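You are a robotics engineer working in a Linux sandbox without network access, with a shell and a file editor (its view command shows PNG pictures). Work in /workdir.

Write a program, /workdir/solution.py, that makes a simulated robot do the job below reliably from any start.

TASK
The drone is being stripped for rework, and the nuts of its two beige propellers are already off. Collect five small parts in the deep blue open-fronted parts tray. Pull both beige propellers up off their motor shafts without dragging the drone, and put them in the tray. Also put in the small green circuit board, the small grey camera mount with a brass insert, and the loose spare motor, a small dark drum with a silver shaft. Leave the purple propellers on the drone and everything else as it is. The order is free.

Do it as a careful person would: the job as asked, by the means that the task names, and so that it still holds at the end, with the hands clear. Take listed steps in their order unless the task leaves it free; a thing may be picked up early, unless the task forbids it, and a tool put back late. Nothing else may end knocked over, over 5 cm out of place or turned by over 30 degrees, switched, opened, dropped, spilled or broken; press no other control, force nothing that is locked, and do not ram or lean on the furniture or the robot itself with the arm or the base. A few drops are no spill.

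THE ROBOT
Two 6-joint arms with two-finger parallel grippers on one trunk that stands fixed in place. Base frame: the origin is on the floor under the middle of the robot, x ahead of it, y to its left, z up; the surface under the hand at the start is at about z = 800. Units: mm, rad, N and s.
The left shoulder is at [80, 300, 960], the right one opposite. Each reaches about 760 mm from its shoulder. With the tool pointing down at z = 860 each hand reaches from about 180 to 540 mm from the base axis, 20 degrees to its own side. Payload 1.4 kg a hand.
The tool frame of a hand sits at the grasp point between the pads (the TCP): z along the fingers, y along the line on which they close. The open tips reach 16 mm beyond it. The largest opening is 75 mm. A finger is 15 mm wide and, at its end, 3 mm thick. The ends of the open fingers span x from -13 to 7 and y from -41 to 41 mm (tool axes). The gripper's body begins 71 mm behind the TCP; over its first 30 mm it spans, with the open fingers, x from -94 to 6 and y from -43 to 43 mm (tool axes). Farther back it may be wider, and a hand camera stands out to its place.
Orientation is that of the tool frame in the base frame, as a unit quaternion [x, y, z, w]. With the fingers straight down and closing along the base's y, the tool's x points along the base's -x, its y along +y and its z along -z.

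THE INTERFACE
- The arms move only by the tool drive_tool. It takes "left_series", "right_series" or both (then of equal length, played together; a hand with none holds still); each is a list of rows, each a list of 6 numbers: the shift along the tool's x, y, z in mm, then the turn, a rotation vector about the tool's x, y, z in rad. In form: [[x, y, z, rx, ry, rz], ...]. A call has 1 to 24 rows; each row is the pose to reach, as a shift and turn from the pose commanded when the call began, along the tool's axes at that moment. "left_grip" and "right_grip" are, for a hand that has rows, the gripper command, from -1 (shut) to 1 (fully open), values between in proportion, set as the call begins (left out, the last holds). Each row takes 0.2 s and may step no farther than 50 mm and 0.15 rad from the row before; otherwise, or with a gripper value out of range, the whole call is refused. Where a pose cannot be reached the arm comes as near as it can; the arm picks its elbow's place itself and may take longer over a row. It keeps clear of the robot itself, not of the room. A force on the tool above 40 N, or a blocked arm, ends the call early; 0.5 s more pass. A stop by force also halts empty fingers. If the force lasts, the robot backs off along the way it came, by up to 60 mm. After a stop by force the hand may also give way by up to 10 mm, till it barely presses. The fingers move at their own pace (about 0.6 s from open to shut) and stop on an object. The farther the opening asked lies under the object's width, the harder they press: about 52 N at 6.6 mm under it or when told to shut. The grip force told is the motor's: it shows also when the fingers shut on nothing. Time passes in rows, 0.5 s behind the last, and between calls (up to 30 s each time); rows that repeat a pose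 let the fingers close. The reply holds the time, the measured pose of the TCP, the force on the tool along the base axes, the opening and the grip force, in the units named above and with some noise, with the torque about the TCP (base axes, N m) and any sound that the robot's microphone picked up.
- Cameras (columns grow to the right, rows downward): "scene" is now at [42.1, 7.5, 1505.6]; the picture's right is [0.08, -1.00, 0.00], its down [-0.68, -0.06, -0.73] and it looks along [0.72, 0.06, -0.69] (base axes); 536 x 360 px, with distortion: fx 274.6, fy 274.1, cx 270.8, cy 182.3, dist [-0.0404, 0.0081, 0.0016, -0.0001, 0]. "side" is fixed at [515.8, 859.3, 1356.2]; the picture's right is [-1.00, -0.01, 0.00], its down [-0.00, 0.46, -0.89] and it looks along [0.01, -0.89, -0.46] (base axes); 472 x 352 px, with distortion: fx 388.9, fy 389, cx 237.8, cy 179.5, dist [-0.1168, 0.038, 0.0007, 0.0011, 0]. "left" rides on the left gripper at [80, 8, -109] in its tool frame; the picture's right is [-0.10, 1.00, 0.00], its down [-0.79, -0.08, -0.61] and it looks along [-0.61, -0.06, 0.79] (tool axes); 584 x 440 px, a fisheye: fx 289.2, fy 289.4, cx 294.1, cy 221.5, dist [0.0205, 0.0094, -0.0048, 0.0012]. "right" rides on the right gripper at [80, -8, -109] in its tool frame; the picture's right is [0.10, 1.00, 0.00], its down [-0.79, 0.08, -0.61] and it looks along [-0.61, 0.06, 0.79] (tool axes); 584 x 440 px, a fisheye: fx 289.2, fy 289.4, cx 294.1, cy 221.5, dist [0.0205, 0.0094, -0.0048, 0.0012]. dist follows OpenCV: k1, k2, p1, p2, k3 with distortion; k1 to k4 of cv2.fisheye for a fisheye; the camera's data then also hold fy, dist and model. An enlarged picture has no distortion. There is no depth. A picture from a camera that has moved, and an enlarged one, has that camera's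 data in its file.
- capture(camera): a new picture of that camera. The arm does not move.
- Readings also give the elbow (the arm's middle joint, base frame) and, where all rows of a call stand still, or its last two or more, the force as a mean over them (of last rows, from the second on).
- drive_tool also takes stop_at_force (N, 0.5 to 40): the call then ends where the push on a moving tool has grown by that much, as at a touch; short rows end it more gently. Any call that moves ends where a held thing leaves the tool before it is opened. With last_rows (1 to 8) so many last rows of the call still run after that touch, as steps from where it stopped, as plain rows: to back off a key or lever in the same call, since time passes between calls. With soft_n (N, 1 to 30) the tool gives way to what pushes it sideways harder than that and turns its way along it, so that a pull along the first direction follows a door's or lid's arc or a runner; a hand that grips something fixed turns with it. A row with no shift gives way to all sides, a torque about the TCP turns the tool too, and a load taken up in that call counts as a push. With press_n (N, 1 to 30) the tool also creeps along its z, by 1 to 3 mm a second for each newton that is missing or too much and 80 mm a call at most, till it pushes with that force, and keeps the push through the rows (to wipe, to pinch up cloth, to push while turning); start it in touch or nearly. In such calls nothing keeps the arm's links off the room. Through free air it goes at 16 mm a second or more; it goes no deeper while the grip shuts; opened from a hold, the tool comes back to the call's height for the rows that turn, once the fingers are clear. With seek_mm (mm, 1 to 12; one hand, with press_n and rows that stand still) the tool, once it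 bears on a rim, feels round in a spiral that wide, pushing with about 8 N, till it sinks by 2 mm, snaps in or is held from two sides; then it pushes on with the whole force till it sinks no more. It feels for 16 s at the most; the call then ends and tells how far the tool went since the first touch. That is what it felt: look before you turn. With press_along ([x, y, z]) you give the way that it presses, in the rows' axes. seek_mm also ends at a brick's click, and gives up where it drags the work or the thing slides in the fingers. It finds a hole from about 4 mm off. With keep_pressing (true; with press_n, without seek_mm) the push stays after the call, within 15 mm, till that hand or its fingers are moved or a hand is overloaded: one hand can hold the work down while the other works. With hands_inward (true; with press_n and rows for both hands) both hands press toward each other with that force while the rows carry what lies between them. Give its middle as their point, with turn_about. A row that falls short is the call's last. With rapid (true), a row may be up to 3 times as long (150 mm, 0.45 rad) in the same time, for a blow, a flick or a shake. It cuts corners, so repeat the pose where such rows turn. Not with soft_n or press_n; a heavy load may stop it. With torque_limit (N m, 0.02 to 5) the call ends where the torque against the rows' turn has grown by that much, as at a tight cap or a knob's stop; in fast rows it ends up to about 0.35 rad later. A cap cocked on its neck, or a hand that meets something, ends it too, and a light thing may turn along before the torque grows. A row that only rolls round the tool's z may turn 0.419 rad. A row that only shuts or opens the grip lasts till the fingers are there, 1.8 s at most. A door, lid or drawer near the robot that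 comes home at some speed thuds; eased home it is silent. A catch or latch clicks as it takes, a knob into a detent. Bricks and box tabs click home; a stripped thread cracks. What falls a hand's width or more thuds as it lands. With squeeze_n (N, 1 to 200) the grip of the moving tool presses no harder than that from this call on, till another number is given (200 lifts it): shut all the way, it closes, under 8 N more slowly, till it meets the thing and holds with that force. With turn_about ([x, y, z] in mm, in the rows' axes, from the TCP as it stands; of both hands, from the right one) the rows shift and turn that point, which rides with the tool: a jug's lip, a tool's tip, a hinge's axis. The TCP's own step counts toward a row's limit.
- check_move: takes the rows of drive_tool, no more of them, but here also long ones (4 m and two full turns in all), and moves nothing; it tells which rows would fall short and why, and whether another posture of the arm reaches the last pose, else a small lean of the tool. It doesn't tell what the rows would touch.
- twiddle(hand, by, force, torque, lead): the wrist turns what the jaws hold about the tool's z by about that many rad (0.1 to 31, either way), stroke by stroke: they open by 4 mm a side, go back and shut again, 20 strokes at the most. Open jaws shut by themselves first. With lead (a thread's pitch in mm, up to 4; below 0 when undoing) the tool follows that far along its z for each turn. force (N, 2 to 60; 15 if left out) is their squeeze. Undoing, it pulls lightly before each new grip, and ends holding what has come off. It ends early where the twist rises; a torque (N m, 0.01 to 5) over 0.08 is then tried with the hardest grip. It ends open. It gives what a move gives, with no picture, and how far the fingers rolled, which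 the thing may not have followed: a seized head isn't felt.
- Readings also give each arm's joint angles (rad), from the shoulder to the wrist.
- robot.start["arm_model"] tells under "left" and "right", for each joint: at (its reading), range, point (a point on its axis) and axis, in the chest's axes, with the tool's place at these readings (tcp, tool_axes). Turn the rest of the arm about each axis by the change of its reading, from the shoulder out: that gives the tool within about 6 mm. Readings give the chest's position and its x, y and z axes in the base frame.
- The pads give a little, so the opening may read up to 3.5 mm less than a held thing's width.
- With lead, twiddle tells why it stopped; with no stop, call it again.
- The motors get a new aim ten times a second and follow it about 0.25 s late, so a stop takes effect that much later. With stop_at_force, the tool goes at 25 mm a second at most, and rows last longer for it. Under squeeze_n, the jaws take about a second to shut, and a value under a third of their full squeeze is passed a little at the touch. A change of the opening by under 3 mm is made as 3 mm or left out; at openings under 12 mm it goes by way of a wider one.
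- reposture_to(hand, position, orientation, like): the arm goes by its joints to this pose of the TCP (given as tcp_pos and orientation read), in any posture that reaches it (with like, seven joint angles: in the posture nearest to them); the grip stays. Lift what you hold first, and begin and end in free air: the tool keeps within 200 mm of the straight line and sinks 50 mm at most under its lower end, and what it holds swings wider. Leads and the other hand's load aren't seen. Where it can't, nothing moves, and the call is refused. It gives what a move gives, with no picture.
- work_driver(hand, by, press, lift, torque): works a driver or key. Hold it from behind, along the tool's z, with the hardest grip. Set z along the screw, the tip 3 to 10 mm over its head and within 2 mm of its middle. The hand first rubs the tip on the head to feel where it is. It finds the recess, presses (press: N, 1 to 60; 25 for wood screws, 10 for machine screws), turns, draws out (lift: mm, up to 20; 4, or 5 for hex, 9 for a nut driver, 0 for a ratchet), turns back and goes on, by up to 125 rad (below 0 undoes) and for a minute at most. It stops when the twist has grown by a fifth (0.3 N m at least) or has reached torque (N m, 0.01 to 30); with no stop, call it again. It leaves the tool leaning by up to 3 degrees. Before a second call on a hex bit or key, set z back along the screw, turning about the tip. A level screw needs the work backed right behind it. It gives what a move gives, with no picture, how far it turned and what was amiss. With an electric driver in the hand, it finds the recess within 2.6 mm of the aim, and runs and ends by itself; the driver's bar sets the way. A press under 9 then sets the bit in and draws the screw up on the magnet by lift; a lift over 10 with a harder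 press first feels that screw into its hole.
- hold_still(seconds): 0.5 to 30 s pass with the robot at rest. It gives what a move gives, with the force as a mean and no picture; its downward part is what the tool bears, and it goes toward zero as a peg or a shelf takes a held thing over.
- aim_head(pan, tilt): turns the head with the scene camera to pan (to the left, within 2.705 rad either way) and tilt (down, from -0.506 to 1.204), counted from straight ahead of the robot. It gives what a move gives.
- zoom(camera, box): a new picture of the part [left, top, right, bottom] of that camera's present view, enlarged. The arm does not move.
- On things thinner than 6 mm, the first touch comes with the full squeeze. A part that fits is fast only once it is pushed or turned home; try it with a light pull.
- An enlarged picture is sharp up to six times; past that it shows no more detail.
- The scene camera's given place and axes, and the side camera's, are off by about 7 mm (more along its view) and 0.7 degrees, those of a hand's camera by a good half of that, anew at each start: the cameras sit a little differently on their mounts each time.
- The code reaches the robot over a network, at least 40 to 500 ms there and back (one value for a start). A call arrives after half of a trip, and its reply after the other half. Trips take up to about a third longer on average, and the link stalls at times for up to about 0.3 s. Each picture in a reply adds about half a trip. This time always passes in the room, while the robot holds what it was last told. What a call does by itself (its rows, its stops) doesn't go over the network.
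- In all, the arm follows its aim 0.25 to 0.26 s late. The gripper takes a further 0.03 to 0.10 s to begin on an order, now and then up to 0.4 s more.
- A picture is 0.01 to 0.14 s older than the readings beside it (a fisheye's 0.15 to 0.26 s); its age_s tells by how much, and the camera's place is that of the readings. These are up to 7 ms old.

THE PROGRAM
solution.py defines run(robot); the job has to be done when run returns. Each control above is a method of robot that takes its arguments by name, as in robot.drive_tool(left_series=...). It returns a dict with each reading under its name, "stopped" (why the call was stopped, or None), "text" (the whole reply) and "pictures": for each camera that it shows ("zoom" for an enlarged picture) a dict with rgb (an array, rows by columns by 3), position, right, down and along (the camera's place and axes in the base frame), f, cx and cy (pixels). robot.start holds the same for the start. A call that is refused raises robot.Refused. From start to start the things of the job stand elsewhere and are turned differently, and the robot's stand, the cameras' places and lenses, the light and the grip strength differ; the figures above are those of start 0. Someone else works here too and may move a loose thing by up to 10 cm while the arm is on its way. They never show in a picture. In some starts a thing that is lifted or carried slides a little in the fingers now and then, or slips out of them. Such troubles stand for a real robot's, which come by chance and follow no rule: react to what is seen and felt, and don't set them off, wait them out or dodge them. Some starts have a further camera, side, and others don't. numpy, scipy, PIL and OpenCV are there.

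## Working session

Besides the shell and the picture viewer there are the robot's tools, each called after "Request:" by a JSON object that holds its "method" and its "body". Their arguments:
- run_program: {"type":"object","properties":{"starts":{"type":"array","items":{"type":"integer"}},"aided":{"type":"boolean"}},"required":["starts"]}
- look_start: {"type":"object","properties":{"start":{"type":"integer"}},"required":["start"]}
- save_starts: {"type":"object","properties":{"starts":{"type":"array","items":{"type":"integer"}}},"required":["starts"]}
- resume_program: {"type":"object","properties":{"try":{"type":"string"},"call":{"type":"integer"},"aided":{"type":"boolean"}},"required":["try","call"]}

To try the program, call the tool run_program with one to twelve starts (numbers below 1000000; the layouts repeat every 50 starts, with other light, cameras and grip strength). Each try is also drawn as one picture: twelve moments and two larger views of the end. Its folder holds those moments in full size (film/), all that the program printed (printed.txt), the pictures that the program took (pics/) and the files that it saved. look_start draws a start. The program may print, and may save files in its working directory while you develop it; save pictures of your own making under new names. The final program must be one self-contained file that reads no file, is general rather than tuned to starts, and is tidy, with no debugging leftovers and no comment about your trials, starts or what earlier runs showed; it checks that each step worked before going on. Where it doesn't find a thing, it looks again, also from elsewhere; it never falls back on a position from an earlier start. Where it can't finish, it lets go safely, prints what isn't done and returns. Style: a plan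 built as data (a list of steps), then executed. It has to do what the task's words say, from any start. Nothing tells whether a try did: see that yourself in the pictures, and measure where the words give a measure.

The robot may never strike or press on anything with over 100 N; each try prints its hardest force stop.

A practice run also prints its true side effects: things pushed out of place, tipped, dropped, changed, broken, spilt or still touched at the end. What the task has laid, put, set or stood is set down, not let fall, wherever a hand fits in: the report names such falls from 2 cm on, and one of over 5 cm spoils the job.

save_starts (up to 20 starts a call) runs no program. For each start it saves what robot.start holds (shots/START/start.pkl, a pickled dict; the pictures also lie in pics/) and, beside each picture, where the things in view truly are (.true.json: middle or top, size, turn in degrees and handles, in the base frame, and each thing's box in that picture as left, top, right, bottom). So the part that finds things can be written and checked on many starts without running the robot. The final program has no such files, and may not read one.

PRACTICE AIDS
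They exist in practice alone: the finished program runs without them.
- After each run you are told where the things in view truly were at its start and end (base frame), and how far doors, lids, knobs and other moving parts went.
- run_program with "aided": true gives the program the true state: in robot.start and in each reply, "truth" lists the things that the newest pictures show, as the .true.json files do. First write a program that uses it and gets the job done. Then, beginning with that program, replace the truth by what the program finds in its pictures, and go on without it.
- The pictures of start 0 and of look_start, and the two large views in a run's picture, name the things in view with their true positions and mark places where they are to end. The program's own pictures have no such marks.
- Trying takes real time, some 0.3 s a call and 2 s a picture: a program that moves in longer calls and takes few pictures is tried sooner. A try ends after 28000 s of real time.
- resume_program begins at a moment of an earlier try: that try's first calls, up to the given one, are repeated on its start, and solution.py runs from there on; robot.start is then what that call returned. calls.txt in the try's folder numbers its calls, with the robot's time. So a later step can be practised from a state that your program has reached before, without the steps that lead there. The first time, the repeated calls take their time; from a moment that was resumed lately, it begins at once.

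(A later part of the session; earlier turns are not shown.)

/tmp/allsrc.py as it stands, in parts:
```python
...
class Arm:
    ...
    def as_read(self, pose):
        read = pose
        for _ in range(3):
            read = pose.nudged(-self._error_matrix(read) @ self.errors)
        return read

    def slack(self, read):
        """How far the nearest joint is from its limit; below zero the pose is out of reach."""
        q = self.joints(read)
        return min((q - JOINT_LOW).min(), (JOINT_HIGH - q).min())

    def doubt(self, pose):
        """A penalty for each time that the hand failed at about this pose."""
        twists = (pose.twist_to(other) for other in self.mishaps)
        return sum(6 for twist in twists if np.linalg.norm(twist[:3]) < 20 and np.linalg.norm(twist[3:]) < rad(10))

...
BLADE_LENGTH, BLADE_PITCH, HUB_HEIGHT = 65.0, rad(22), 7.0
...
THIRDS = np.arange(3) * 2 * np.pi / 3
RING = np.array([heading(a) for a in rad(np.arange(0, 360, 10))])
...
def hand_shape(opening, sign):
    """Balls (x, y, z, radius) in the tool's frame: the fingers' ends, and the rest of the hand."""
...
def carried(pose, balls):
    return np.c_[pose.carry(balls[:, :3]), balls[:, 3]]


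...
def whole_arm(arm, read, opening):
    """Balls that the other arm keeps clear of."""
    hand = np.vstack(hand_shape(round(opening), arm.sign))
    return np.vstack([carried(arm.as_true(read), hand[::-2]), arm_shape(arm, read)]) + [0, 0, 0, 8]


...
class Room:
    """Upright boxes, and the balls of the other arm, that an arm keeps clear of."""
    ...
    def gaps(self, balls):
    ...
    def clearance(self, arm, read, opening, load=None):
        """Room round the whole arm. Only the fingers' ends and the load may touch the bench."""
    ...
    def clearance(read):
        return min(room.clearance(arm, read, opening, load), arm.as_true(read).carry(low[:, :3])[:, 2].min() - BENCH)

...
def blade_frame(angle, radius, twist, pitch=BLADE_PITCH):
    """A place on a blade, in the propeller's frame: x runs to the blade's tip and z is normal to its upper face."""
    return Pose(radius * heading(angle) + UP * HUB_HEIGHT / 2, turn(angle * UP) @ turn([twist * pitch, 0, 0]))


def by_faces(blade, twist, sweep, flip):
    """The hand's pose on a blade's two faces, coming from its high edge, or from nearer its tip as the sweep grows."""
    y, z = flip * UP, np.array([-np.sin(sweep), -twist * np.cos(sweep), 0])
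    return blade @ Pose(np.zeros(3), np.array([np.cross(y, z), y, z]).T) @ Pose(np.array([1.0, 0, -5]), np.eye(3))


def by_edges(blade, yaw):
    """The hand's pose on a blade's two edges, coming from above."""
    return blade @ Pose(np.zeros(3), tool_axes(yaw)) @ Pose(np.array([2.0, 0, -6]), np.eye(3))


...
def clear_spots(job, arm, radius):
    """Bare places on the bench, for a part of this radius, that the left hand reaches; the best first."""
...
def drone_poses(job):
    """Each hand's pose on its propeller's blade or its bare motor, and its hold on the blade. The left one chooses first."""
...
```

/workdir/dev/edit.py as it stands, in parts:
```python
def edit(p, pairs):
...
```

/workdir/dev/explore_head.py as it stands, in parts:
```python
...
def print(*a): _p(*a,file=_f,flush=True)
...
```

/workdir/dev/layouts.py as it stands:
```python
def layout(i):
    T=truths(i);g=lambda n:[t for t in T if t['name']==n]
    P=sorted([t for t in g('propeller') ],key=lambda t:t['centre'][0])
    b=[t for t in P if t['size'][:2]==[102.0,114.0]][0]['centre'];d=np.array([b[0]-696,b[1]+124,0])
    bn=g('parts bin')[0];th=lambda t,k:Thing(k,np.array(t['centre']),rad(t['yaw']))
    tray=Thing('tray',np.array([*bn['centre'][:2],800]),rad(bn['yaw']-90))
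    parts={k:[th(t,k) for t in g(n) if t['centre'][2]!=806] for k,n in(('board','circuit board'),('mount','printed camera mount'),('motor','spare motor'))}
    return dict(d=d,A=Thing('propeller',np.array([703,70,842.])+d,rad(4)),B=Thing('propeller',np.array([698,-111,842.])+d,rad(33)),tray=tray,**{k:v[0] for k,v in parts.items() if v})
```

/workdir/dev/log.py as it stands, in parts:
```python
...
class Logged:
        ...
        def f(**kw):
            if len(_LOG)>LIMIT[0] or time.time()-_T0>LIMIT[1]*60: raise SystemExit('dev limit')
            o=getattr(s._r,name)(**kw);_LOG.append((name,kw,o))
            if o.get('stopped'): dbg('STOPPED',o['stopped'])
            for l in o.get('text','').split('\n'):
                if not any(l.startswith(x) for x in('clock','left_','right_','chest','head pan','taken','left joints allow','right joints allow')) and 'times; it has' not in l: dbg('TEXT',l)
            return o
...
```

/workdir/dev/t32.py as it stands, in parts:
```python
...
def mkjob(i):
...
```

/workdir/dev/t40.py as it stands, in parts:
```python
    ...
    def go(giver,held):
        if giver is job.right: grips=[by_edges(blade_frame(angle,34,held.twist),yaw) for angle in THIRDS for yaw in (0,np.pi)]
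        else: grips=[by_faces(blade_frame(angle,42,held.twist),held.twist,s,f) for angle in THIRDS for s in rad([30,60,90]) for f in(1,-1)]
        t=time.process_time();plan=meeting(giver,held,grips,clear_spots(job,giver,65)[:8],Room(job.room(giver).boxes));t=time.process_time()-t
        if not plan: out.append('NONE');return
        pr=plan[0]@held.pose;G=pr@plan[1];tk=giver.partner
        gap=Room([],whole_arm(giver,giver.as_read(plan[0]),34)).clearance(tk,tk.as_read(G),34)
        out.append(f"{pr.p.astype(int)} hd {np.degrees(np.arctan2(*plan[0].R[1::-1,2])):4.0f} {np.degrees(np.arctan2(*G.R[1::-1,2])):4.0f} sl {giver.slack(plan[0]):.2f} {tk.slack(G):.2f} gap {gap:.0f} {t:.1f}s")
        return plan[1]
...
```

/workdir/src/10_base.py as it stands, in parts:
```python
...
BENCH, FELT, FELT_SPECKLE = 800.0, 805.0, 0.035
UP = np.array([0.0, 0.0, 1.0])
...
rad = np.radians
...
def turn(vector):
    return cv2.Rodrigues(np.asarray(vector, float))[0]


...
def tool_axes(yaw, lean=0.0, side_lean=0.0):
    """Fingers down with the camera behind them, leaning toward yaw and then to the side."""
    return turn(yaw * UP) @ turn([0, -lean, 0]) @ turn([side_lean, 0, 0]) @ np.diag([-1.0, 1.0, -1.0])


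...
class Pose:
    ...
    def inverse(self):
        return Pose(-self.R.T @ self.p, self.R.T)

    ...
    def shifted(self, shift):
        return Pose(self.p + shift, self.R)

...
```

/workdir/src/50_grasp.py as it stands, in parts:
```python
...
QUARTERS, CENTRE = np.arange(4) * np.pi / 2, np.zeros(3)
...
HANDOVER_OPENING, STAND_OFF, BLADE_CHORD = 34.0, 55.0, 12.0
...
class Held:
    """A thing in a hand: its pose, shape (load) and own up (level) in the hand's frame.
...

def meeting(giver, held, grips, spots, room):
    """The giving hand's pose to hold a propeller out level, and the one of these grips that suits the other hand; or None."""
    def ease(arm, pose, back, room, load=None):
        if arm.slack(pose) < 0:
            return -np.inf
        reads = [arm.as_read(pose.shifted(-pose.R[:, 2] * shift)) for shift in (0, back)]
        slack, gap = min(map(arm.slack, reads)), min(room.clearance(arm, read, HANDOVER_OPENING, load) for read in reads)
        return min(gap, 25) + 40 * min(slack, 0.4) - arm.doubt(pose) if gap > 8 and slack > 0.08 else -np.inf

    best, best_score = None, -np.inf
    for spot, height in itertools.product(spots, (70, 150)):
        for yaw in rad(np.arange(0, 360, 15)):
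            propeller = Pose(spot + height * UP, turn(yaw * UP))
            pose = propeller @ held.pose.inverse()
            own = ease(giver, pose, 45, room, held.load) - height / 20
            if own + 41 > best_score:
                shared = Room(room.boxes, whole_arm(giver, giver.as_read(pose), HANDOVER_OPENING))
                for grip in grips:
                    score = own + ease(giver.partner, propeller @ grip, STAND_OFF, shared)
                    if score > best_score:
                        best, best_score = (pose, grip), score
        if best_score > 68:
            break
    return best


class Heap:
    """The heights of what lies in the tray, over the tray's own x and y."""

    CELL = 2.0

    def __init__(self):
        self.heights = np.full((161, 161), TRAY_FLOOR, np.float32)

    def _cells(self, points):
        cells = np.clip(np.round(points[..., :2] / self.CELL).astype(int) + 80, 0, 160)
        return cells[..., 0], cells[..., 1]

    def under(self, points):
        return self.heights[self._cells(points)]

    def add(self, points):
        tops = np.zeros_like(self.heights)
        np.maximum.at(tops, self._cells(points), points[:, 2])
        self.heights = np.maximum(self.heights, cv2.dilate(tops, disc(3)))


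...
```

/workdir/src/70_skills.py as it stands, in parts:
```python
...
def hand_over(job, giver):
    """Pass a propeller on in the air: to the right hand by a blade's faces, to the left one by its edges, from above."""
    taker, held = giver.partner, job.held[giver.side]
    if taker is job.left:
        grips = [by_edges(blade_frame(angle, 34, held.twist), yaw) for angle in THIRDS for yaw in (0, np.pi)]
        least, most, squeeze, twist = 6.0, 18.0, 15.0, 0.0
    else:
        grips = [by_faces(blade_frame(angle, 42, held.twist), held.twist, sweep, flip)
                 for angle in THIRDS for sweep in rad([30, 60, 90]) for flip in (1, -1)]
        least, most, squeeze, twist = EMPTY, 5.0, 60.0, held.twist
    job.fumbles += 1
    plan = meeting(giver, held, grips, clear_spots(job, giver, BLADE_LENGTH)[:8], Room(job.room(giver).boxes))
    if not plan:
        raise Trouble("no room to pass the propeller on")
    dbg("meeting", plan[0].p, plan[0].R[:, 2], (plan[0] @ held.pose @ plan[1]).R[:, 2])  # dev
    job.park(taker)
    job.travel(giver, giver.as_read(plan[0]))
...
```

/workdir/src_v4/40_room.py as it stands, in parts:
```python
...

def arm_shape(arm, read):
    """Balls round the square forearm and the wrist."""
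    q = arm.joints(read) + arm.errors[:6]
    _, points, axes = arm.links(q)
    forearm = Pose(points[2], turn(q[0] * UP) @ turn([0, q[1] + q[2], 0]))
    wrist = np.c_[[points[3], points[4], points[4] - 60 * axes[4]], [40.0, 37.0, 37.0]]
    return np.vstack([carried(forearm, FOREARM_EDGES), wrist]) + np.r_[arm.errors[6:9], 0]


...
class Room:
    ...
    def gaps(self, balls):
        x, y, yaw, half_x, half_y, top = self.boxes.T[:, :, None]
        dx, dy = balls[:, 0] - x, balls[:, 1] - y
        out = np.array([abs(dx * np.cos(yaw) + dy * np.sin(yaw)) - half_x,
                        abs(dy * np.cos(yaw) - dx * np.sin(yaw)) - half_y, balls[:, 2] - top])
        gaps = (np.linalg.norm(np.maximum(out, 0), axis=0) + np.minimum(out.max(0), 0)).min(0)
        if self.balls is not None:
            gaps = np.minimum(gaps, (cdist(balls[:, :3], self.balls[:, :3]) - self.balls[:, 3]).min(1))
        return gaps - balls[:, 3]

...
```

```bash
cd /workdir; cat > /tmp/a.py <<'E'
__name__='x'
exec(open('/workdir/dev/t32.py').read())
job,L=mkjob(24);job.mounted={}
room=Room(job.room(job.right).boxes)
for twist in (-1,1):
  for sweep in (0,30,60,90):
    for flip in (1,-1):
        g=by_faces(blade_frame(0,42,twist),twist,rad(sweep),flip)
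        rows=[]
        for yaw in range(0,360,15):
            pr=Pose(np.array([450,-30,900.]),turn(rad(yaw)*UP));G=pr@g
            if job.right.slack(G)<.1: continue
            sh=Room([],whole_arm(job.right,G,34))
            for a in (120,240):
                for y in (0,np.pi):
                    E=pr@by_edges(blade_frame(rad(a),34,twist),y)
                    rows.append((min(sh.clearance(job.left,E,34),40)+40*min(job.left.slack(E),.4),yaw,a,round(y),round(np.degrees(np.arctan2(*G.R[1::-1,2]))),round(np.degrees(np.arctan2(*E.R[1::-1,2]))),round(job.right.slack(G),2),round(job.left.slack(E),2),round(sh.clearance(job.left,E,34))))
        rows.sort(reverse=True);print(twist,sweep,flip,len(rows)//4,[tuple(map(float,r[1:])) for r in rows[:2]])
E
python3 /tmp/a.py | sed 's/\.0\b//g'
```

```text
-1 0 1 7 [(285, 120, 0, 15, -45, 0.33, 0.66, 25), (270, 120, 0, 0, -60, 0.14, 0.44, 25)]
-1 0 -1 7 [(300, 120, 0, 30, -30, 0.48, 0.4, 2), (270, 120, 0, 0, -60, 0.67, 0.44, 2)]
-1 30 1 6 [(285, 120, 0, 47, -45, 0.44, 0.66, 25), (270, 120, 0, 32, -60, 0.29, 0.44, 25)]
-1 30 -1 7 [(270, 120, 0, 32, -60, 0.39, 0.44, 10), (285, 120, 0, 47, -45, 0.41, 0.66, 10)]
-1 60 1 3 [(270, 120, 0, 62, -60, 0.33, 0.44, 27), (285, 120, 0, 77, -45, 0.29, 0.66, 27)]
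-1 60 -1 7 [(285, 120, 0, 77, -45, 0.38, 0.66, 27), (270, 120, 0, 62, -60, 0.32, 0.44, 27)]
-1 90 1 0 []
-1 90 -1 1 [(165, 240, 0, -15, -45, 0.11, 0.66, 27), (165, 240, 3, -15, -45, 0.11, 0.36, -1)]
1 0 1 7 [(195, 240, 0, 105, 165, 0.26, -0.51, 26), (180, 240, 0, 90, 150, 0.35, -0.51, 26)]
1 0 -1 7 [(90, 120, 3, 0, -60, 0.56, 0.67, -5), (105, 120, 3, 15, -45, 0.74, 0.53, -5)]
1 30 1 8 [(120, 120, 0, -2, -30, 0.21, 0.59, -5), (135, 240, 0, 13, 105, 0.42, -0.43, 26)]
1 30 -1 6 [(90, 120, 3, -32, -60, 0.17, 0.67, -3), (105, 120, 3, -17, -45, 0.28, 0.53, -3)]
1 60 1 8 [(135, 120, 0, -17, -15, 0.15, 0.34, 2), (225, 240, 0, 73, -165, 0.4, -0.46, 27)]
1 60 -1 3 [(165, 120, 0, 13, 15, 0.28, -0.38, 27), (150, 120, 0, -2, 0, 0.38, -0.15, 15)]
1 90 1 0 []
1 90 -1 0 []
```

```bash
cd /workdir; cat > /tmp/e.py <<'E'
exec(open('/workdir/dev/edit.py').read())
edit('src/50_grasp.py',[
(('def meeting(','class Heap'),'''def meeting(giver, held, grips, spots, room):
    """The giving hand's pose to hold a propeller out, and the one of these grips that suits the other hand; or None."""
    taker = giver.partner
    hand, other = (np.vstack(hand_shape(round(HANDOVER_OPENING), arm.sign)) for arm in (giver, taker))
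    beside = Room(balls=carried(held.pose.inverse(), hand).astype(float))
    beside.boxes = beside.boxes - [0, 0, 0, 0, 0, 2 * BENCH]
    grips = [(min(beside.gaps(carried(grip, other)).min(), 35), grip) for grip in grips]
    tilts = [np.zeros(3)] + [rad(tilt) * axis for tilt in (15, 30) for axis in RING[::6]]
    turns = [turn(tilt) @ turn(yaw * UP) for tilt in tilts for yaw in rad(np.arange(0, 360, 15))]
    for spot in spots:
        options = []
        for height, R in itertools.product((80, 150), turns):
            propeller = Pose(spot + height * UP, R)
            pose = propeller @ held.pose.inverse()
            own = min(giver.slack(pose), 0.5)
            for gap, grip in grips if own > 0.25 else ():
                slack = min(own, taker.slack(propeller @ grip)) if gap > 20 else 0
                if slack > 0.25:
                    options.append((gap + 40 * slack + 50 * R[2, 2] - height / 20 - taker.doubt(propeller @ grip), pose, grip))
        for _, pose, grip in sorted(options, key=lambda option: -option[0])[:40]:
            reads = [[arm.as_read(at.shifted(-back * at.R[:, 2])) for back in (0, STAND_OFF)]
                     for arm, at in ((giver, pose), (taker, pose @ held.pose @ grip))]
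            shared = Room(room.boxes, whole_arm(giver, reads[0][0], HANDOVER_OPENING))
            if all(arm.slack(read) > 0.1 and space.clearance(arm, read, HANDOVER_OPENING) > least
                   for arm, pair, space, least in zip((giver, taker), reads, (room, shared), (20, 12)) for read in pair):
                if room.gaps(carried(pose, held.load)).min() > 20:
                    return pose, grip
    return None


'''),
])
edit('src/70_skills.py',[("for sweep in rad([30, 60, 90])","for sweep in rad([30, 60])")])
edit('dev/t40.py',[("rad([30,60,90])","rad([30,60])"),("[:8]","[::2]"),('f"{pr.p.astype(int)} hd','f"{pr.p.astype(int)} t{np.degrees(np.arccos(min(1,pr.R[2,2]))):2.0f} hd'),
("{np.degrees(np.arctan2(*G.R[1::-1,2])):4.0f} sl","{np.degrees(np.arctan2(*G.R[1::-1,2])):4.0f} pit {np.degrees(np.arcsin(-plan[0].R[2,2])):3.0f} {np.degrees(np.arcsin(-G.R[2,2])):3.0f} sl")])
E
python3 /tmp/e.py; python3 dev/t40.py | sed 's/  */ /g'
```

```text
 0 | 0 | 0 | [460 39 950] t15 hd 32 -52 pit 30 58 sl 0.62 0.52 gap 25 0.1s | NONE
 1 | 6 | 0 | [410 -80 950] t15 hd 13 -82 pit 36 67 sl 0.39 0.39 gap 25 0.1s | NONE
 2 | 0 | 0 | [420 -9 880] t 0 hd 46 -30 pit 21 68 sl 0.49 0.40 gap 25 0.1s | [380 -90 950] t15 hd -90 88 pit 7 26 sl 0.25 0.34 gap 39 0.9s | NONE
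 3 | 0 | 0 | [510 140 880] t 0 hd 45 -15 pit 22 68 sl 0.50 0.51 gap 25 0.1s | NONE
 4 | 0 | 0 | [420 -20 880] t 0 hd 30 -30 pit 22 68 sl 0.39 0.38 gap 25 0.1s | [440 0 950] t 0 hd -17 73 pit 19 11 sl 0.59 0.48 gap 19 0.8s | NONE
 5 | 0 | 0 | [410 -29 950] t15 hd 9 -62 pit 25 56 sl 0.48 0.60 gap 25 0.1s | [410 -30 880] t15 hd -22 76 pit 29 21 sl 0.62 0.48 gap 19 0.3s | NONE
 6 | 21 | 0 | [420 -20 950] t15 hd 17 -62 pit 27 56 sl 0.51 0.63 gap 25 0.1s | NONE
 7 | 0 | 0 | [470 50 950] t15 hd 24 -52 pit 29 58 sl 0.59 0.55 gap 25 0.1s | NONE
 8 | 0 | 0 | [410 -29 950] t15 hd 9 -62 pit 25 56 sl 0.48 0.60 gap 25 0.1s | [410 -60 950] t 0 hd -47 73 pit 19 19 sl 0.55 0.47 gap 19 0.7s | NONE
 9 | 0 | 0 | [420 -9 880] t 0 hd 46 -30 pit 21 68 sl 0.50 0.40 gap 25 0.1s | NONE
10 | 0 | 0 | [430 0 880] t 0 hd 30 -30 pit 22 68 sl 0.44 0.43 gap 25 0.1s | [410 -50 950] t 0 hd -39 73 pit 20 19 sl 0.57 0.50 gap 13 0.5s | NONE
11 | 0 | 0 | [460 30 880] t 0 hd 30 -30 pit 22 68 sl 0.43 0.52 gap 25 0.1s | [460 30 950] t 0 hd -25 73 pit 17 11 sl 0.47 0.54 gap 26 0.2s | NONE
12 | 0 | 0 | [370 -60 950] t15 hd 22 -82 pit 37 67 sl 0.36 0.53 gap 25 0.1s | NONE
13 | 0 | 0 | [490 90 880] t15 hd 12 -39 pit 11 53 sl 0.47 0.92 gap 25 0.1s | [490 90 950] t15 hd -41 61 pit 32 11 sl 0.52 0.61 gap 26 0.1s | [470 150 950] t30 hd 53 -76 pit 8 75 sl 0.63 0.32 gap 27 0.4s
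14 | 0 | 0 | [470 60 880] t15 hd 24 -52 pit 29 58 sl 0.58 0.57 gap 25 0.1s | [470 60 880] t 0 hd -9 73 pit 20 11 sl 0.51 0.56 gap 13 0.1s | [440 110 950] t30 hd 53 -76 pit 8 75 sl 0.53 0.27 gap 27 0.4s
15 | 0 | 0 | [520 170 950] t 0 hd 45 -15 pit 22 68 sl 0.49 0.58 gap 25 0.1s | NONE
16 | 6 | 0 | [ 360 -120 950] t15 hd 13 -82 pit 36 67 sl 0.32 0.41 gap 25 0.1s | NONE
17 | 0 | 0 | [420 -9 880] t 0 hd 46 -30 pit 21 68 sl 0.50 0.40 gap 25 0.1s | NONE
18 | 0 | 0 | [430 20 950] t15 hd 26 -30 pit 14 53 sl 0.50 0.47 gap 25 0.1s | [430 20 880] t15 hd -7 88 pit 18 26 sl 0.52 0.46 gap 19 0.3s | NONE
19 | 0 | 0 | [430 30 880] t 0 hd 30 -30 pit 22 68 sl 0.41 0.49 gap 25 0.1s | [420 -10 880] t15 hd -22 76 pit 29 21 sl 0.57 0.51 gap 19 0.2s | NONE
20 | 0 | 0 | [520 170 880] t 0 hd 45 -15 pit 22 68 sl 0.49 0.58 gap 25 0.1s | NONE
21 | 0 | 0 | [470 60 880] t15 hd 24 -52 pit 29 58 sl 0.58 0.57 gap 25 0.1s | [410 -40 880] t15 hd -91 104 pit 6 25 sl 0.28 0.32 gap 40 0.6s | [470 120 950] t30 hd 53 -76 pit 8 75 sl 0.59 0.31 gap 27 0.1s
22 | 0 | 0 | [460 40 950] t15 hd 24 -52 pit 29 58 sl 0.60 0.52 gap 25 0.1s | [460 40 880] t 0 hd -9 73 pit 20 11 sl 0.54 0.53 gap 13 0.1s | NONE
23 | 0 | 0 | [430 0 950] t 0 hd 30 -30 pit 22 68 sl 0.44 0.43 gap 25 0.1s | [430 0 880] t 0 hd -17 73 pit 19 11 sl 0.50 0.47 gap 19 0.2s | NONE
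24 | 0 | 0 | [470 50 880] t 0 hd 30 -30 pit 22 68 sl 0.42 0.57 gap 25 0.1s | [470 50 880] t15 hd -22 76 pit 29 21 sl 0.53 0.60 gap 19 0.1s | [480 110 950] t30 hd 53 -76 pit 8 75 sl 0.59 0.29 gap 27 0.3s
25 | 0 | 0 | [520 160 880] t15 hd 12 -39 pit 11 53 sl 0.48 1.01 gap 25 0.1s | [520 160 880] t15 hd -6 75 pit 34 7 sl 0.63 0.63 gap 13 0.1s | [460 140 950] t30 hd 53 -76 pit 8 75 sl 0.60 0.35 gap 27 0.2s
26 | 0 | 0 | NONE | NONE
27 | 0 | 0 | [420 -10 880] t 0 hd 30 -30 pit 22 68 sl 0.41 0.40 gap 25 0.0s | [420 -10 880] t 0 hd -17 73 pit 19 11 sl 0.51 0.44 gap 19 0.2s | NONE
28 | 0 | 0 | [420 -9 880] t 0 hd 46 -30 pit 21 68 sl 0.50 0.40 gap 25 0.1s | [370 -20 950] t15 hd -84 104 pit 7 25 sl 0.33 0.32 gap 40 0.3s | NONE
```

```bash
cd /workdir; cat > /tmp/a.py <<'E'
__name__='x'
exec(open('/workdir/dev/t32.py').read())
job,L=mkjob(0);job.mounted={}
def hh(a,ga,b,gb,op=34):
    A=carried(ga,np.vstack(hand_shape(op,a.sign)+([[-44,0,-166,37]],)));B=carried(gb,np.vstack(hand_shape(op,b.sign)+([[-44,0,-166,37]],)))
    return (cdist(A[:,:3],B[:,:3])-A[:,3:]-B[:,3]).min()
for i in range(29):
    j,L=mkjob(i);P,H=drone_poses(j)
    def d(a,h):
        for k,ang in enumerate(THIRDS):
            B=blade_frame(ang,42,a.sign);r=B.inverse()@h
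            if np.linalg.norm(r.p)<16: return k,round(np.degrees(np.arcsin(-r.R[0,2]))),round(r.R[2,1])
    print(i,d(j.left,H[j.left]),d(j.right,H[j.right]),end=' | ')
print()
for s0,f0 in((-8,1),(-8,-1)):
    g0=by_faces(blade_frame(0,42,1),1,rad(s0),f0);print('giver',s0,f0,g0.R[:,0])
    for ang in (120,240):
        print(ang,[(s,f,round(hh(job.left,g0,job.right,(g:=by_faces(blade_frame(rad(ang),42,1),1,rad(s),f)))),round(np.degrees(np.arccos(g.R[:,2]@g0.R[:,2])))) for s in(0,30,60,90,120,150,180) for f in(1,-1)])
for s0 in(0,30,60,90):
  for f0 in(1,-1):
    g0=by_faces(blade_frame(0,42,1),1,rad(s0),f0)
    print('R',s0,f0,[(ang,side,y,round(hh(job.right,g0,job.left,(g:=by_edges(blade_frame(rad(ang),34,1)@Pose(np.zeros(3),turn([side*np.pi,0,0])),y*np.pi)))),round(np.degrees(np.arccos(g.R[:,2]@g0.R[:,2])))) for ang in(120,240) for side in(0,1) for y in(0,1)])
E
python3 /tmp/a.py | sed 's/\.0\b//g;s/, /,/g'
```

```text
0 (1,8,1) (2,8,1) | 1 (1,22,1) (2,0,1) | 2 (1,0,1) (2,15,1) | 3 (1,15,1) (2,0,1) | 4 (1,30,1) (2,0,1) | 5 (1,30,1) (2,0,1) | 6 (1,-10,-1) (2,8,1) | 7 (1,15,1) (2,0,1) | 8 (1,30,1) (2,0,1) | 9 (1,8,1) (2,15,1) | 10 (1,22,1) (2,0,1) | 11 (1,38,1) (2,0,1) | 12 (1,15,1) (2,8,1) | 13 (1,38,1) (2,0,1) | 14 (1,22,1) (2,0,1) | 15 (1,15,1) (2,0,1) | 16 (1,30,1) (2,0,1) | 17 (1,8,1) (2,15,1) | 18 (1,30,1) (2,0,1) | 19 (1,30,1) (2,0,1) | 20 (1,15,1) (2,0,1) | 21 (1,15,1) (2,0,1) | 22 (1,22,1) (2,0,1) | 23 (1,30,1) (2,0,1) | 24 (1,30,1) (2,0,1) | 25 (1,22,1) (2,0,1) | 26 (1,15,1) (2,0,-1) | 27 (1,30,1) (2,0,1) | 28 (1,8,1) (2,15,1) | 
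giver -8 1 [1.  0.1 0.1]
120 [(0,1,1,100),(0,-1,2,100),(30,1,2,74),(30,-1,-6,74),(60,1,-5,49),(60,-1,-12,49),(90,1,-16,30),(90,-1,-21,30),(120,1,-20,33),(120,-1,-21,33),(150,1,-12,54),(150,-1,2,54),(180,1,-1,80),(180,-1,5,80)]
240 [(0,1,8,113),(0,-1,41,113),(30,1,29,135),(30,-1,43,135),(60,1,41,146),(60,-1,39,146),(90,1,41,137),(90,-1,39,137),(120,1,40,115),(120,-1,41,115),(150,1,39,91),(150,-1,19,91),(180,1,18,67),(180,-1,-1,67)]
giver -8 -1 [-1.  -0.1 -0.1]
120 [(0,1,35,100),(0,-1,20,100),(30,1,34,74),(30,-1,-12,74),(60,1,2,49),(60,-1,-5,49),(90,1,-4,30),(90,-1,-14,30),(120,1,-4,33),(120,-1,2,33),(150,1,0,54),(150,-1,3,54),(180,1,1,80),(180,-1,3,80)]
240 [(0,1,5,113),(0,-1,37,113),(30,1,28,135),(30,-1,53,135),(60,1,47,146),(60,-1,49,146),(90,1,50,137),(90,-1,49,137),(120,1,50,115),(120,-1,50,115),(150,1,48,91),(150,-1,38,91),(180,1,49,67),(180,-1,4,67)]
R 0 1 [(120,0,0,-25,59),(120,0,1,0,59),(120,1,0,2,121),(120,1,1,1,121),(240,0,0,21,59),(240,0,1,-1,59),(240,1,0,35,121),(240,1,1,9,121)]
R 0 -1 [(120,0,0,-5,59),(120,0,1,3,59),(120,1,0,29,121),(120,1,1,24,121),(240,0,0,33,59),(240,0,1,4,59),(240,1,0,33,121),(240,1,1,7,121)]
R 30 1 [(120,0,0,-5,52),(120,0,1,2,52),(120,1,0,20,128),(120,1,1,19,128),(240,0,0,18,73),(240,0,1,4,73),(240,1,0,34,107),(240,1,1,7,107)]
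R 30 -1 [(120,0,0,0,52),(120,0,1,4,52),(120,1,0,38,128),(120,1,1,22,128),(240,0,0,32,73),(240,0,1,21,73),(240,1,0,33,107),(240,1,1,9,107)]
R 60 1 [(120,0,0,5,57),(120,0,1,4,57),(120,1,0,33,123),(120,1,1,22,123),(240,0,0,35,91),(240,0,1,18,91),(240,1,0,34,89),(240,1,1,8,89)]
R 60 -1 [(120,0,0,34,57),(120,0,1,4,57),(120,1,0,34,123),(120,1,1,20,123),(240,0,0,35,91),(240,0,1,20,91),(240,1,0,34,89),(240,1,1,6,89)]
R 90 1 [(120,0,0,35,71),(120,0,1,4,71),(120,1,0,34,109),(120,1,1,22,109),(240,0,0,32,109),(240,0,1,23,109),(240,1,0,32,71),(240,1,1,7,71)]
R 90 -1 [(120,0,0,32,71),(120,0,1,7,71),(120,1,0,32,109),(120,1,1,23,109),(240,0,0,34,109),(240,0,1,22,109),(240,1,0,35,71),(240,1,1,4,71)]
```

```bash
cd /workdir; cat > /tmp/e.py <<'E'
exec(open('/workdir/dev/edit.py').read())
edit('src/50_grasp.py',[
(('def meeting(','class Heap'),'''def meeting(giver, held, grips, spots, room):
    """How to pass a propeller on: the giving hand's pose, the propeller's pose in it, and the other hand's grip; or None.

    The grips are all on the first blade, so each of the propeller's six like poses is tried.
    """
    def ease(arm, pose):
        slack, sight = arm.slack(pose), -pose.R[2] @ arm.camera.R[:, 2]
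        return 30 * min(slack, 0.5) + 15 * min(sight, 0.6) - arm.doubt(pose) if slack > 0.2 and sight > 0.25 else -np.inf

    def clear(arm, pose, room, least):
        reads = [arm.as_read(pose.shifted(-back * pose.R[:, 2])) for back in (0, STAND_OFF)]
        return all(arm.slack(read) > 0.1 and room.clearance(arm, read, HANDOVER_OPENING) > least for read in reads)

    taker = giver.partner
    hand, other = (np.vstack(hand_shape(round(HANDOVER_OPENING), arm.sign)) for arm in (giver, taker))
    flips = Pose(CENTRE, np.eye(3)), Pose(HUB_HEIGHT * UP, turn([np.pi, 0, 0]))
    holds = [held.pose @ flip @ Pose(CENTRE, turn(angle * UP)) for flip in flips for angle in THIRDS]
    pairs = [(gap_between(hand, carried(hold @ grip, other)).min(), hold, grip) for hold in holds for grip in grips]
    for spot, height in itertools.product(spots, (90, 160)):
        toward, options = np.arctan2(*(spot - giver.root)[1::-1]), []
        for swing, lean, roll in itertools.product(rad([-15, 5, 25, 45]), rad([25, 45, 65, 80]), rad(np.arange(0, 360, 20))):
            R = tool_axes(toward - giver.sign * swing, lean) @ turn(roll * UP)
            pose = Pose(spot + height * UP - R @ held.pose.p, R)
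            own = ease(giver, pose)
            options += [(min(gap, 35) + own + ease(taker, pose @ hold @ grip), pose, hold, grip)
                        for gap, hold, grip in pairs if gap > 26 and own > 0]
        for score, pose, hold, grip in sorted(options, key=lambda option: -option[0])[:30]:
            if score > 0 and clear(giver, pose, room, 20) and room.gaps(carried(pose, held.load)).min() > 20:
                if clear(taker, pose @ hold @ grip, Room(room.boxes, whole_arm(giver, giver.as_read(pose), HANDOVER_OPENING)), 14):
                    return pose, hold, grip
    return None


'''),
])
edit('src/40_room.py',[
("gaps = np.minimum(gaps, (cdist(balls[:, :3], self.balls[:, :3]) - self.balls[:, 3]).min(1))\n        return gaps - balls[:, 3]",
 "return np.minimum(gaps - balls[:, 3], gap_between(balls, self.balls))\n        return gaps - balls[:, 3]"),
("def arm_shape(arm, read):",'''def gap_between(balls, others):
    """For each ball, the gap to the nearest of the others."""
    return (cdist(balls[:, :3], others[:, :3]) - others[:, 3]).min(1) - balls[:, 3]


def arm_shape(arm, read):''')])
E
python3 /tmp/e.py
cat > dev/t40.py <<'E'
import sys
__name__='x'
exec(open('/workdir/dev/t32.py').read())
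for i in map(int,sys.argv[1:]) if len(sys.argv)>1 else range(29):
    job,L=mkjob(i);out=[f"{i:2d}"]
    P,H=drone_poses(job)
    def go(giver,held):
        B=lambda r:blade_frame(0,r,held.twist)
        if giver is job.right: grips=[by_edges(B(34),yaw) for yaw in (0,np.pi)]
        else: grips=[by_faces(B(42),held.twist,s,f) for s in rad([30,60,90]) for f in(1,-1)]
        t=time.process_time();plan=meeting(giver,held,grips,clear_spots(job,giver,65)[::2],Room(job.room(giver).boxes));t=time.process_time()-t
        if not plan: out.append('NONE');return
        pr=plan[0]@plan[1];G=pr@plan[2];tk=giver.partner
        gap=Room([],whole_arm(giver,giver.as_read(plan[0]),34)).clearance(tk,tk.as_read(G),34)
        out.append(f"{pr.p.astype(int)} g{[g is plan[2] for g in grips].index(True)} t{np.degrees(np.arccos(min(1,pr.R[2,2]))):2.0f} hd {np.degrees(np.arctan2(*plan[0].R[1::-1,2])):4.0f} {np.degrees(np.arctan2(*G.R[1::-1,2])):4.0f} pit {np.degrees(np.arcsin(-plan[0].R[2,2])):3.0f} {np.degrees(np.arcsin(-G.R[2,2])):3.0f} sl {giver.slack(plan[0]):.1f} {tk.slack(G):.1f} gap {gap:.0f} {t:.1f}s")
        return plan[2]
    job.mounted.pop('right')
    go(job.right,Held('propeller',H[job.right].inverse(),1,-1))
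    job.mounted.pop('left')
    g=go(job.left,Held('propeller',H[job.left].inverse(),1,1))
    if g: go(job.right,Held('propeller',g.inverse(),1,1))
    print(' | '.join(out),flush=True)
E
python3 dev/t40.py | sed 's/  */ /g'
```

```text
 0 | [460 40 890] g0 t 7 hd 45 -28 pit 25 75 sl 0.4 0.5 gap 25 0.1s | [463 42 964] g1 t135 hd -38 87 pit 45 10 sl 1.0 0.3 gap 39 0.2s | [440 -56 957] g0 t66 hd 78 -106 pit 45 28 sl 0.6 0.3 gap 25 0.4s
 1 | [410 -80 890] g0 t10 hd 37 -20 pit 25 77 sl 0.3 0.2 gap 25 0.1s | NONE
 2 | [420 -10 890] g0 t24 hd 44 -91 pit 45 64 sl 0.5 0.5 gap 25 0.1s | [424 -7 964] g1 t133 hd -46 75 pit 45 16 sl 1.0 0.4 gap 36 0.2s | [421 -56 957] g0 t66 hd 80 -105 pit 45 28 sl 0.6 0.2 gap 25 0.5s
 3 | [510 140 890] g0 t10 hd 49 -7 pit 25 77 sl 0.4 0.5 gap 25 0.0s | NONE
 4 | [420 -20 890] g0 t10 hd 23 -34 pit 25 77 sl 0.2 0.5 gap 25 0.1s | [440 0 890] g2 t68 hd -83 95 pit 65 28 sl 0.6 0.4 gap 19 1.5s | NONE
 5 | [410 -30 890] g0 t10 hd 23 -34 pit 25 77 sl 0.2 0.5 gap 25 0.1s | [410 -30 890] g2 t68 hd -88 90 pit 65 28 sl 0.6 0.4 gap 19 0.5s | NONE
 6 | [420 -20 890] g0 t 7 hd 43 -31 pit 25 75 sl 0.4 0.3 gap 25 0.1s | NONE
 7 | [470 50 890] g0 t10 hd 45 -11 pit 25 77 sl 0.4 0.4 gap 25 0.1s | NONE
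 8 | [410 -30 890] g0 t10 hd 23 -34 pit 25 77 sl 0.2 0.5 gap 25 0.1s | [410 -60 890] g2 t68 hd -91 88 pit 65 28 sl 0.5 0.4 gap 19 1.4s | NONE
 9 | [420 -10 890] g0 t 5 hd 44 -43 pit 25 72 sl 0.4 0.5 gap 25 0.1s | [404 -27 964] g1 t135 hd -49 75 pit 45 10 sl 1.0 0.3 gap 39 0.6s | [421 -56 957] g0 t66 hd 80 -105 pit 45 28 sl 0.6 0.2 gap 25 0.4s
10 | [430 0 890] g0 t24 hd 44 -96 pit 45 73 sl 0.5 0.3 gap 25 0.1s | NONE
11 | [460 30 890] g0 t10 hd 45 -12 pit 25 77 sl 0.4 0.3 gap 25 0.1s | [465 30 894] g5 t127 hd -39 70 pit 65 30 sl 0.8 0.5 gap 26 0.2s | [460 23 888] g0 t74 hd 45 -90 pit 65 38 sl 0.5 0.6 gap 27 0.0s
12 | [370 -60 890] g0 t24 hd 43 -94 pit 45 69 sl 0.5 0.3 gap 25 0.1s | NONE
13 | [490 90 890] g0 t10 hd 47 -10 pit 25 77 sl 0.4 0.4 gap 25 0.1s | [495 91 894] g5 t127 hd -31 78 pit 65 30 sl 0.8 0.6 gap 26 0.1s | [460 23 888] g0 t74 hd 45 -90 pit 65 38 sl 0.5 0.6 gap 27 0.1s
14 | [470 60 890] g0 t24 hd 26 -81 pit 45 61 sl 0.5 0.6 gap 25 0.0s | NONE
15 | [520 170 890] g0 t10 hd 51 -6 pit 25 77 sl 0.4 0.5 gap 25 0.0s | NONE
16 | [ 360 -120 960] g0 t24 hd 16 -91 pit 45 61 sl 0.6 0.3 gap 25 0.1s | NONE
17 | [420 -10 890] g0 t24 hd 44 -92 pit 45 64 sl 0.5 0.5 gap 25 0.1s | [384 -48 964] g1 t135 hd -53 72 pit 45 10 sl 1.0 0.4 gap 39 0.7s | [ 399 -156 957] g0 t66 hd 69 -116 pit 45 28 sl 0.7 0.2 gap 25 1.1s
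18 | [430 20 890] g0 t10 hd 46 -11 pit 25 77 sl 0.4 0.2 gap 25 0.1s | [430 20 890] g2 t68 hd -82 97 pit 65 28 sl 0.6 0.4 gap 19 0.4s | NONE
19 | [430 30 890] g0 t10 hd 47 -10 pit 25 77 sl 0.4 0.3 gap 25 0.1s | [420 -10 890] g2 t68 hd -86 93 pit 65 28 sl 0.6 0.4 gap 19 0.2s | NONE
20 | [520 170 890] g0 t10 hd 51 -6 pit 25 77 sl 0.4 0.5 gap 25 0.0s | NONE
21 | [470 60 890] g0 t24 hd 26 -81 pit 45 61 sl 0.5 0.6 gap 25 0.1s | NONE
22 | [460 40 890] g0 t10 hd 45 -11 pit 25 77 sl 0.4 0.3 gap 25 0.1s | NONE
23 | [430 0 890] g0 t10 hd 44 -13 pit 25 77 sl 0.4 0.2 gap 25 0.1s | [430 0 890] g2 t68 hd -84 95 pit 65 28 sl 0.6 0.4 gap 19 0.4s | NONE
24 | [470 50 890] g0 t10 hd 45 -11 pit 25 77 sl 0.4 0.4 gap 25 0.1s | [470 50 890] g2 t68 hd -76 102 pit 65 28 sl 0.6 0.4 gap 19 0.1s | NONE
25 | [520 160 890] g0 t10 hd 50 -7 pit 25 77 sl 0.4 0.5 gap 25 0.1s | NONE
26 | [ 427 -114 955] g0 t48 hd 72 -95 pit 25 32 sl 0.5 0.3 gap 27 0.5s | NONE
27 | [420 -10 890] g0 t24 hd 44 -97 pit 45 73 sl 0.5 0.3 gap 25 0.1s | [420 -10 890] g2 t68 hd -86 93 pit 65 28 sl 0.6 0.4 gap 19 0.3s | NONE
28 | [420 -10 890] g0 t24 hd 44 -92 pit 45 64 sl 0.5 0.5 gap 25 0.1s | [454 32 964] g1 t135 hd -40 85 pit 45 10 sl 1.0 0.3 gap 39 0.5s | [470 -26 957] g0 t66 hd 79 -106 pit 45 28 sl 0.3 0.4 gap 25 0.9s
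```

```bash
cd /workdir; cat > /tmp/a.py <<'E'
__name__='x'
exec(open('/workdir/dev/t32.py').read())
def study(job,giver,held,grips,spot,names):
    taker=giver.partner;room=Room(job.room(giver).boxes)
    hand,other=(np.vstack(hand_shape(34,a.sign)) for a in(giver,taker))
    flips=Pose(CENTRE,np.eye(3)),Pose(HUB_HEIGHT*UP,turn([np.pi,0,0]))
    holds=[held.pose@f@Pose(CENTRE,turn(a*UP)) for f in flips for a in THIRDS]
    pairs=[(gap_between(hand,carried(h@g,other)).min(),k,n,h,g) for k,h in enumerate(holds) for n,g in zip(names,grips)]
    toward=np.arctan2(*(spot-giver.root)[1::-1])
    for gap,k,n,h,g in pairs:
        if gap<22: continue
        best=[]
        for sw,le,ro in itertools.product([-35,-15,5,25,45],[5,25,45,65,80],range(0,360,20)):
            R=tool_axes(toward-giver.sign*rad(sw),rad(le))@turn(rad(ro)*UP);pose=Pose(spot-R@held.pose.p,R);G=pose@h@g
            s=min(giver.slack(pose),taker.slack(G))
            if s>.2:
                si=[-p.R[2]@a.camera.R[:,2] for p,a in((pose,giver),(G,taker))]
                best.append((min(s,.5)+min(min(si),.5),sw,le,ro,s,si,pose,G))
        best.sort(key=lambda b:-b[0])
        if best:
            b=best[0];sh=Room(room.boxes,whole_arm(giver,b[6],34))
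            print(' hold',k,n,'gap',round(gap),'ang',round(np.degrees(np.arccos((h@g).R[2,2]))),'n',len(best),b[1:4],'slack %.2f'%b[4],np.round(b[5],2),'clear',round(room.clearance(giver,b[6],34)),round(sh.clearance(taker,b[7],34)))
job,L=mkjob(7);P,H=drone_poses(job);job.mounted={}
spot=np.array([450,-20,940.])
print('L->R')
N=[('f',s,f) for s in(30,60,90) for f in(1,-1)]+[('e',l,y) for l in(0,45,90) for y in(0,1)]
def mk(n,tw=1):
    if n[0]=='f': return by_faces(blade_frame(0,42,tw),tw,rad(n[1]),n[2])
    return blade_frame(0,38,tw)@Pose(np.zeros(3),turn([0,rad(n[1]),0]))@by_edges(Pose(np.zeros(3),np.eye(3)),n[2]*np.pi)
study(job,job.left,Held('propeller',H[job.left].inverse(),1,1),[mk(n) for n in N],spot,N)
for n in N:
    print('R',n);study(job,job.right,Held('propeller',mk(n).inverse(),1,1),[by_edges(blade_frame(0,34,1),y) for y in(0,np.pi)],spot,['e0','e1'])
E
python3 /tmp/a.py | sed 's/, /,/g' | head -120
```

```text
L->R
 hold 0 ('f',90,1) gap 51 ang 155 n 1 (45,80,80) slack 0.24 [ 0.1 -0.1] clear 22 43
 hold 0 ('e',45,0) gap 36 ang 110 n 6 (5,65,100) slack 0.20 [0.5 0.8] clear 87 28
 hold 0 ('e',45,1) gap 39 ang 110 n 7 (25,80,80) slack 0.47 [0.1 0.3] clear 22 31
 hold 0 ('e',90,1) gap 39 ang 155 n 2 (45,80,80) slack 0.27 [ 0.1 -0.4] clear 22 31
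 hold 3 ('f',30,1) gap 50 ang 113 n 18 (45,45,20) slack 0.51 [ 0.2 -0.1] clear 34 43
 hold 3 ('f',30,-1) gap 49 ang 113 n 27 (25,45,20) slack 0.30 [0.2 0.5] clear 19 41
 hold 3 ('f',60,1) gap 51 ang 138 n 2 (45,65,40) slack 0.50 [-0.1  0. ] clear 49 43
 hold 3 ('f',60,-1) gap 51 ang 138 n 9 (45,65,40) slack 0.40 [-0.1  0.2] clear 49 43
 hold 3 ('f',90,-1) gap 51 ang 155 n 1 (45,80,80) slack 0.24 [ 0.1 -0.1] clear 22 43
 hold 3 ('e',0,0) gap 38 ang 115 n 17 (25,65,260) slack 0.54 [0.4 0.9] clear 62 30
 hold 3 ('e',45,1) gap 39 ang 159 n 2 (45,80,300) slack 0.31 [-0.2 -0.2] clear 18 31
 hold 3 ('e',90,0) gap 39 ang 155 n 2 (45,80,80) slack 0.27 [ 0.1 -0.4] clear 22 31
R ('f',30,1)
R ('f',30,-1)
 hold 4 e0 gap 33 ang 107 n 26 (45,45,60) slack 0.37 [0.3 0.9] clear 168 23
 hold 5 e0 gap 38 ang 128 n 3 (45,65,60) slack 0.23 [0.  0.3] clear 149 30
R ('f',60,1)
 hold 2 e0 gap 35 ang 91 n 8 (-15,65,20) slack 0.36 [-0.2  1. ] clear 61 27
R ('f',60,-1)
 hold 1 e0 gap 34 ang 57 n 2 (45,25,160) slack 0.23 [0.9 0.1] clear 173 23
 hold 4 e0 gap 34 ang 89 n 44 (5,25,0) slack 0.36 [0.5 0.5] clear 196 14
R ('f',90,1)
 hold 1 e0 gap 35 ang 71 n 70 (5,25,0) slack 0.48 [0.5 0.4] clear 197 27
 hold 2 e0 gap 32 ang 109 n 2 (-15,80,20) slack 0.35 [-0.5  1. ] clear 70 25
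 hold 2 e1 gap 23 ang 109 n 37 (45,45,40) slack 0.56 [ 0.2 -0.1] clear 177 16
 hold 4 e0 gap 32 ang 71 n 3 (45,45,140) slack 0.40 [ 0.9 -0.1] clear 140 24
R ('f',90,-1)
 hold 1 e0 gap 32 ang 71 n 3 (45,45,140) slack 0.39 [ 0.9 -0.1] clear 139 24
 hold 4 e0 gap 35 ang 71 n 71 (5,25,0) slack 0.49 [0.5 0.4] clear 201 27
 hold 5 e0 gap 32 ang 109 n 1 (-15,80,20) slack 0.34 [-0.5  1. ] clear 65 25
 hold 5 e1 gap 23 ang 109 n 38 (45,65,60) slack 0.40 [0.  0.3] clear 141 16
R ('e',0,0)
R ('e',0,1)
 hold 5 e0 gap 23 ang 142 n 12 (45,65,20) slack 0.43 [-0.2 -0. ] clear 65 12
 hold 5 e1 gap 26 ang 142 n 2 (45,65,40) slack 0.29 [-0.1  0.1] clear 82 19
R ('e',45,0)
 hold 2 e1 gap 26 ang 71 n 66 (45,45,140) slack 0.42 [0.9 0.6] clear 119 19
 hold 4 e0 gap 22 ang 109 n 21 (45,45,320) slack 0.41 [0.3 0.3] clear 178 16
 hold 5 e0 gap 24 ang 142 n 1 (25,80,280) slack 0.31 [0.1 0.9] clear 71 17
 hold 5 e1 gap 26 ang 142 n 4 (45,80,300) slack 0.39 [-0.1 -0.2] clear 122 18
R ('e',45,1)
 hold 4 e0 gap 23 ang 109 n 34 (45,65,120) slack 0.47 [0.6 0.3] clear 110 17
 hold 5 e0 gap 26 ang 142 n 1 (25,80,100) slack 0.32 [0.2 0.9] clear 98 19
 hold 5 e1 gap 27 ang 142 n 9 (45,80,120) slack 0.29 [ 0.4 -0.2] clear 81 19
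R ('e',90,0)
 hold 1 e0 gap 23 ang 71 n 61 (45,45,120) slack 0.76 [0.7 0.6] clear 151 17
 hold 2 e1 gap 24 ang 109 n 26 (45,65,140) slack 0.40 [0.7 0.3] clear 93 16
 hold 4 e0 gap 23 ang 71 n 38 (25,25,300) slack 0.55 [0.6 0.6] clear 191 17
 hold 5 e0 gap 26 ang 109 n 2 (-15,65,280) slack 0.29 [0.3 0.9] clear 117 18
 hold 5 e1 gap 27 ang 109 n 26 (25,65,300) slack 0.58 [0.1 0.1] clear 140 19
R ('e',90,1)
 hold 1 e0 gap 23 ang 71 n 38 (25,25,300) slack 0.54 [0.6 0.6] clear 193 17
 hold 2 e0 gap 26 ang 109 n 2 (-15,65,280) slack 0.31 [0.3 0.9] clear 119 15
 hold 2 e1 gap 27 ang 109 n 23 (25,65,300) slack 0.59 [0.1 0.1] clear 145 16
 hold 4 e0 gap 23 ang 71 n 62 (45,45,120) slack 0.75 [0.7 0.6] clear 147 17
 hold 5 e0 gap 25 ang 109 n 1 (-15,80,100) slack 0.20 [0.2 0.9] clear 46 18
 hold 5 e1 gap 24 ang 109 n 28 (45,65,140) slack 0.42 [0.7 0.3] clear 87 16
```

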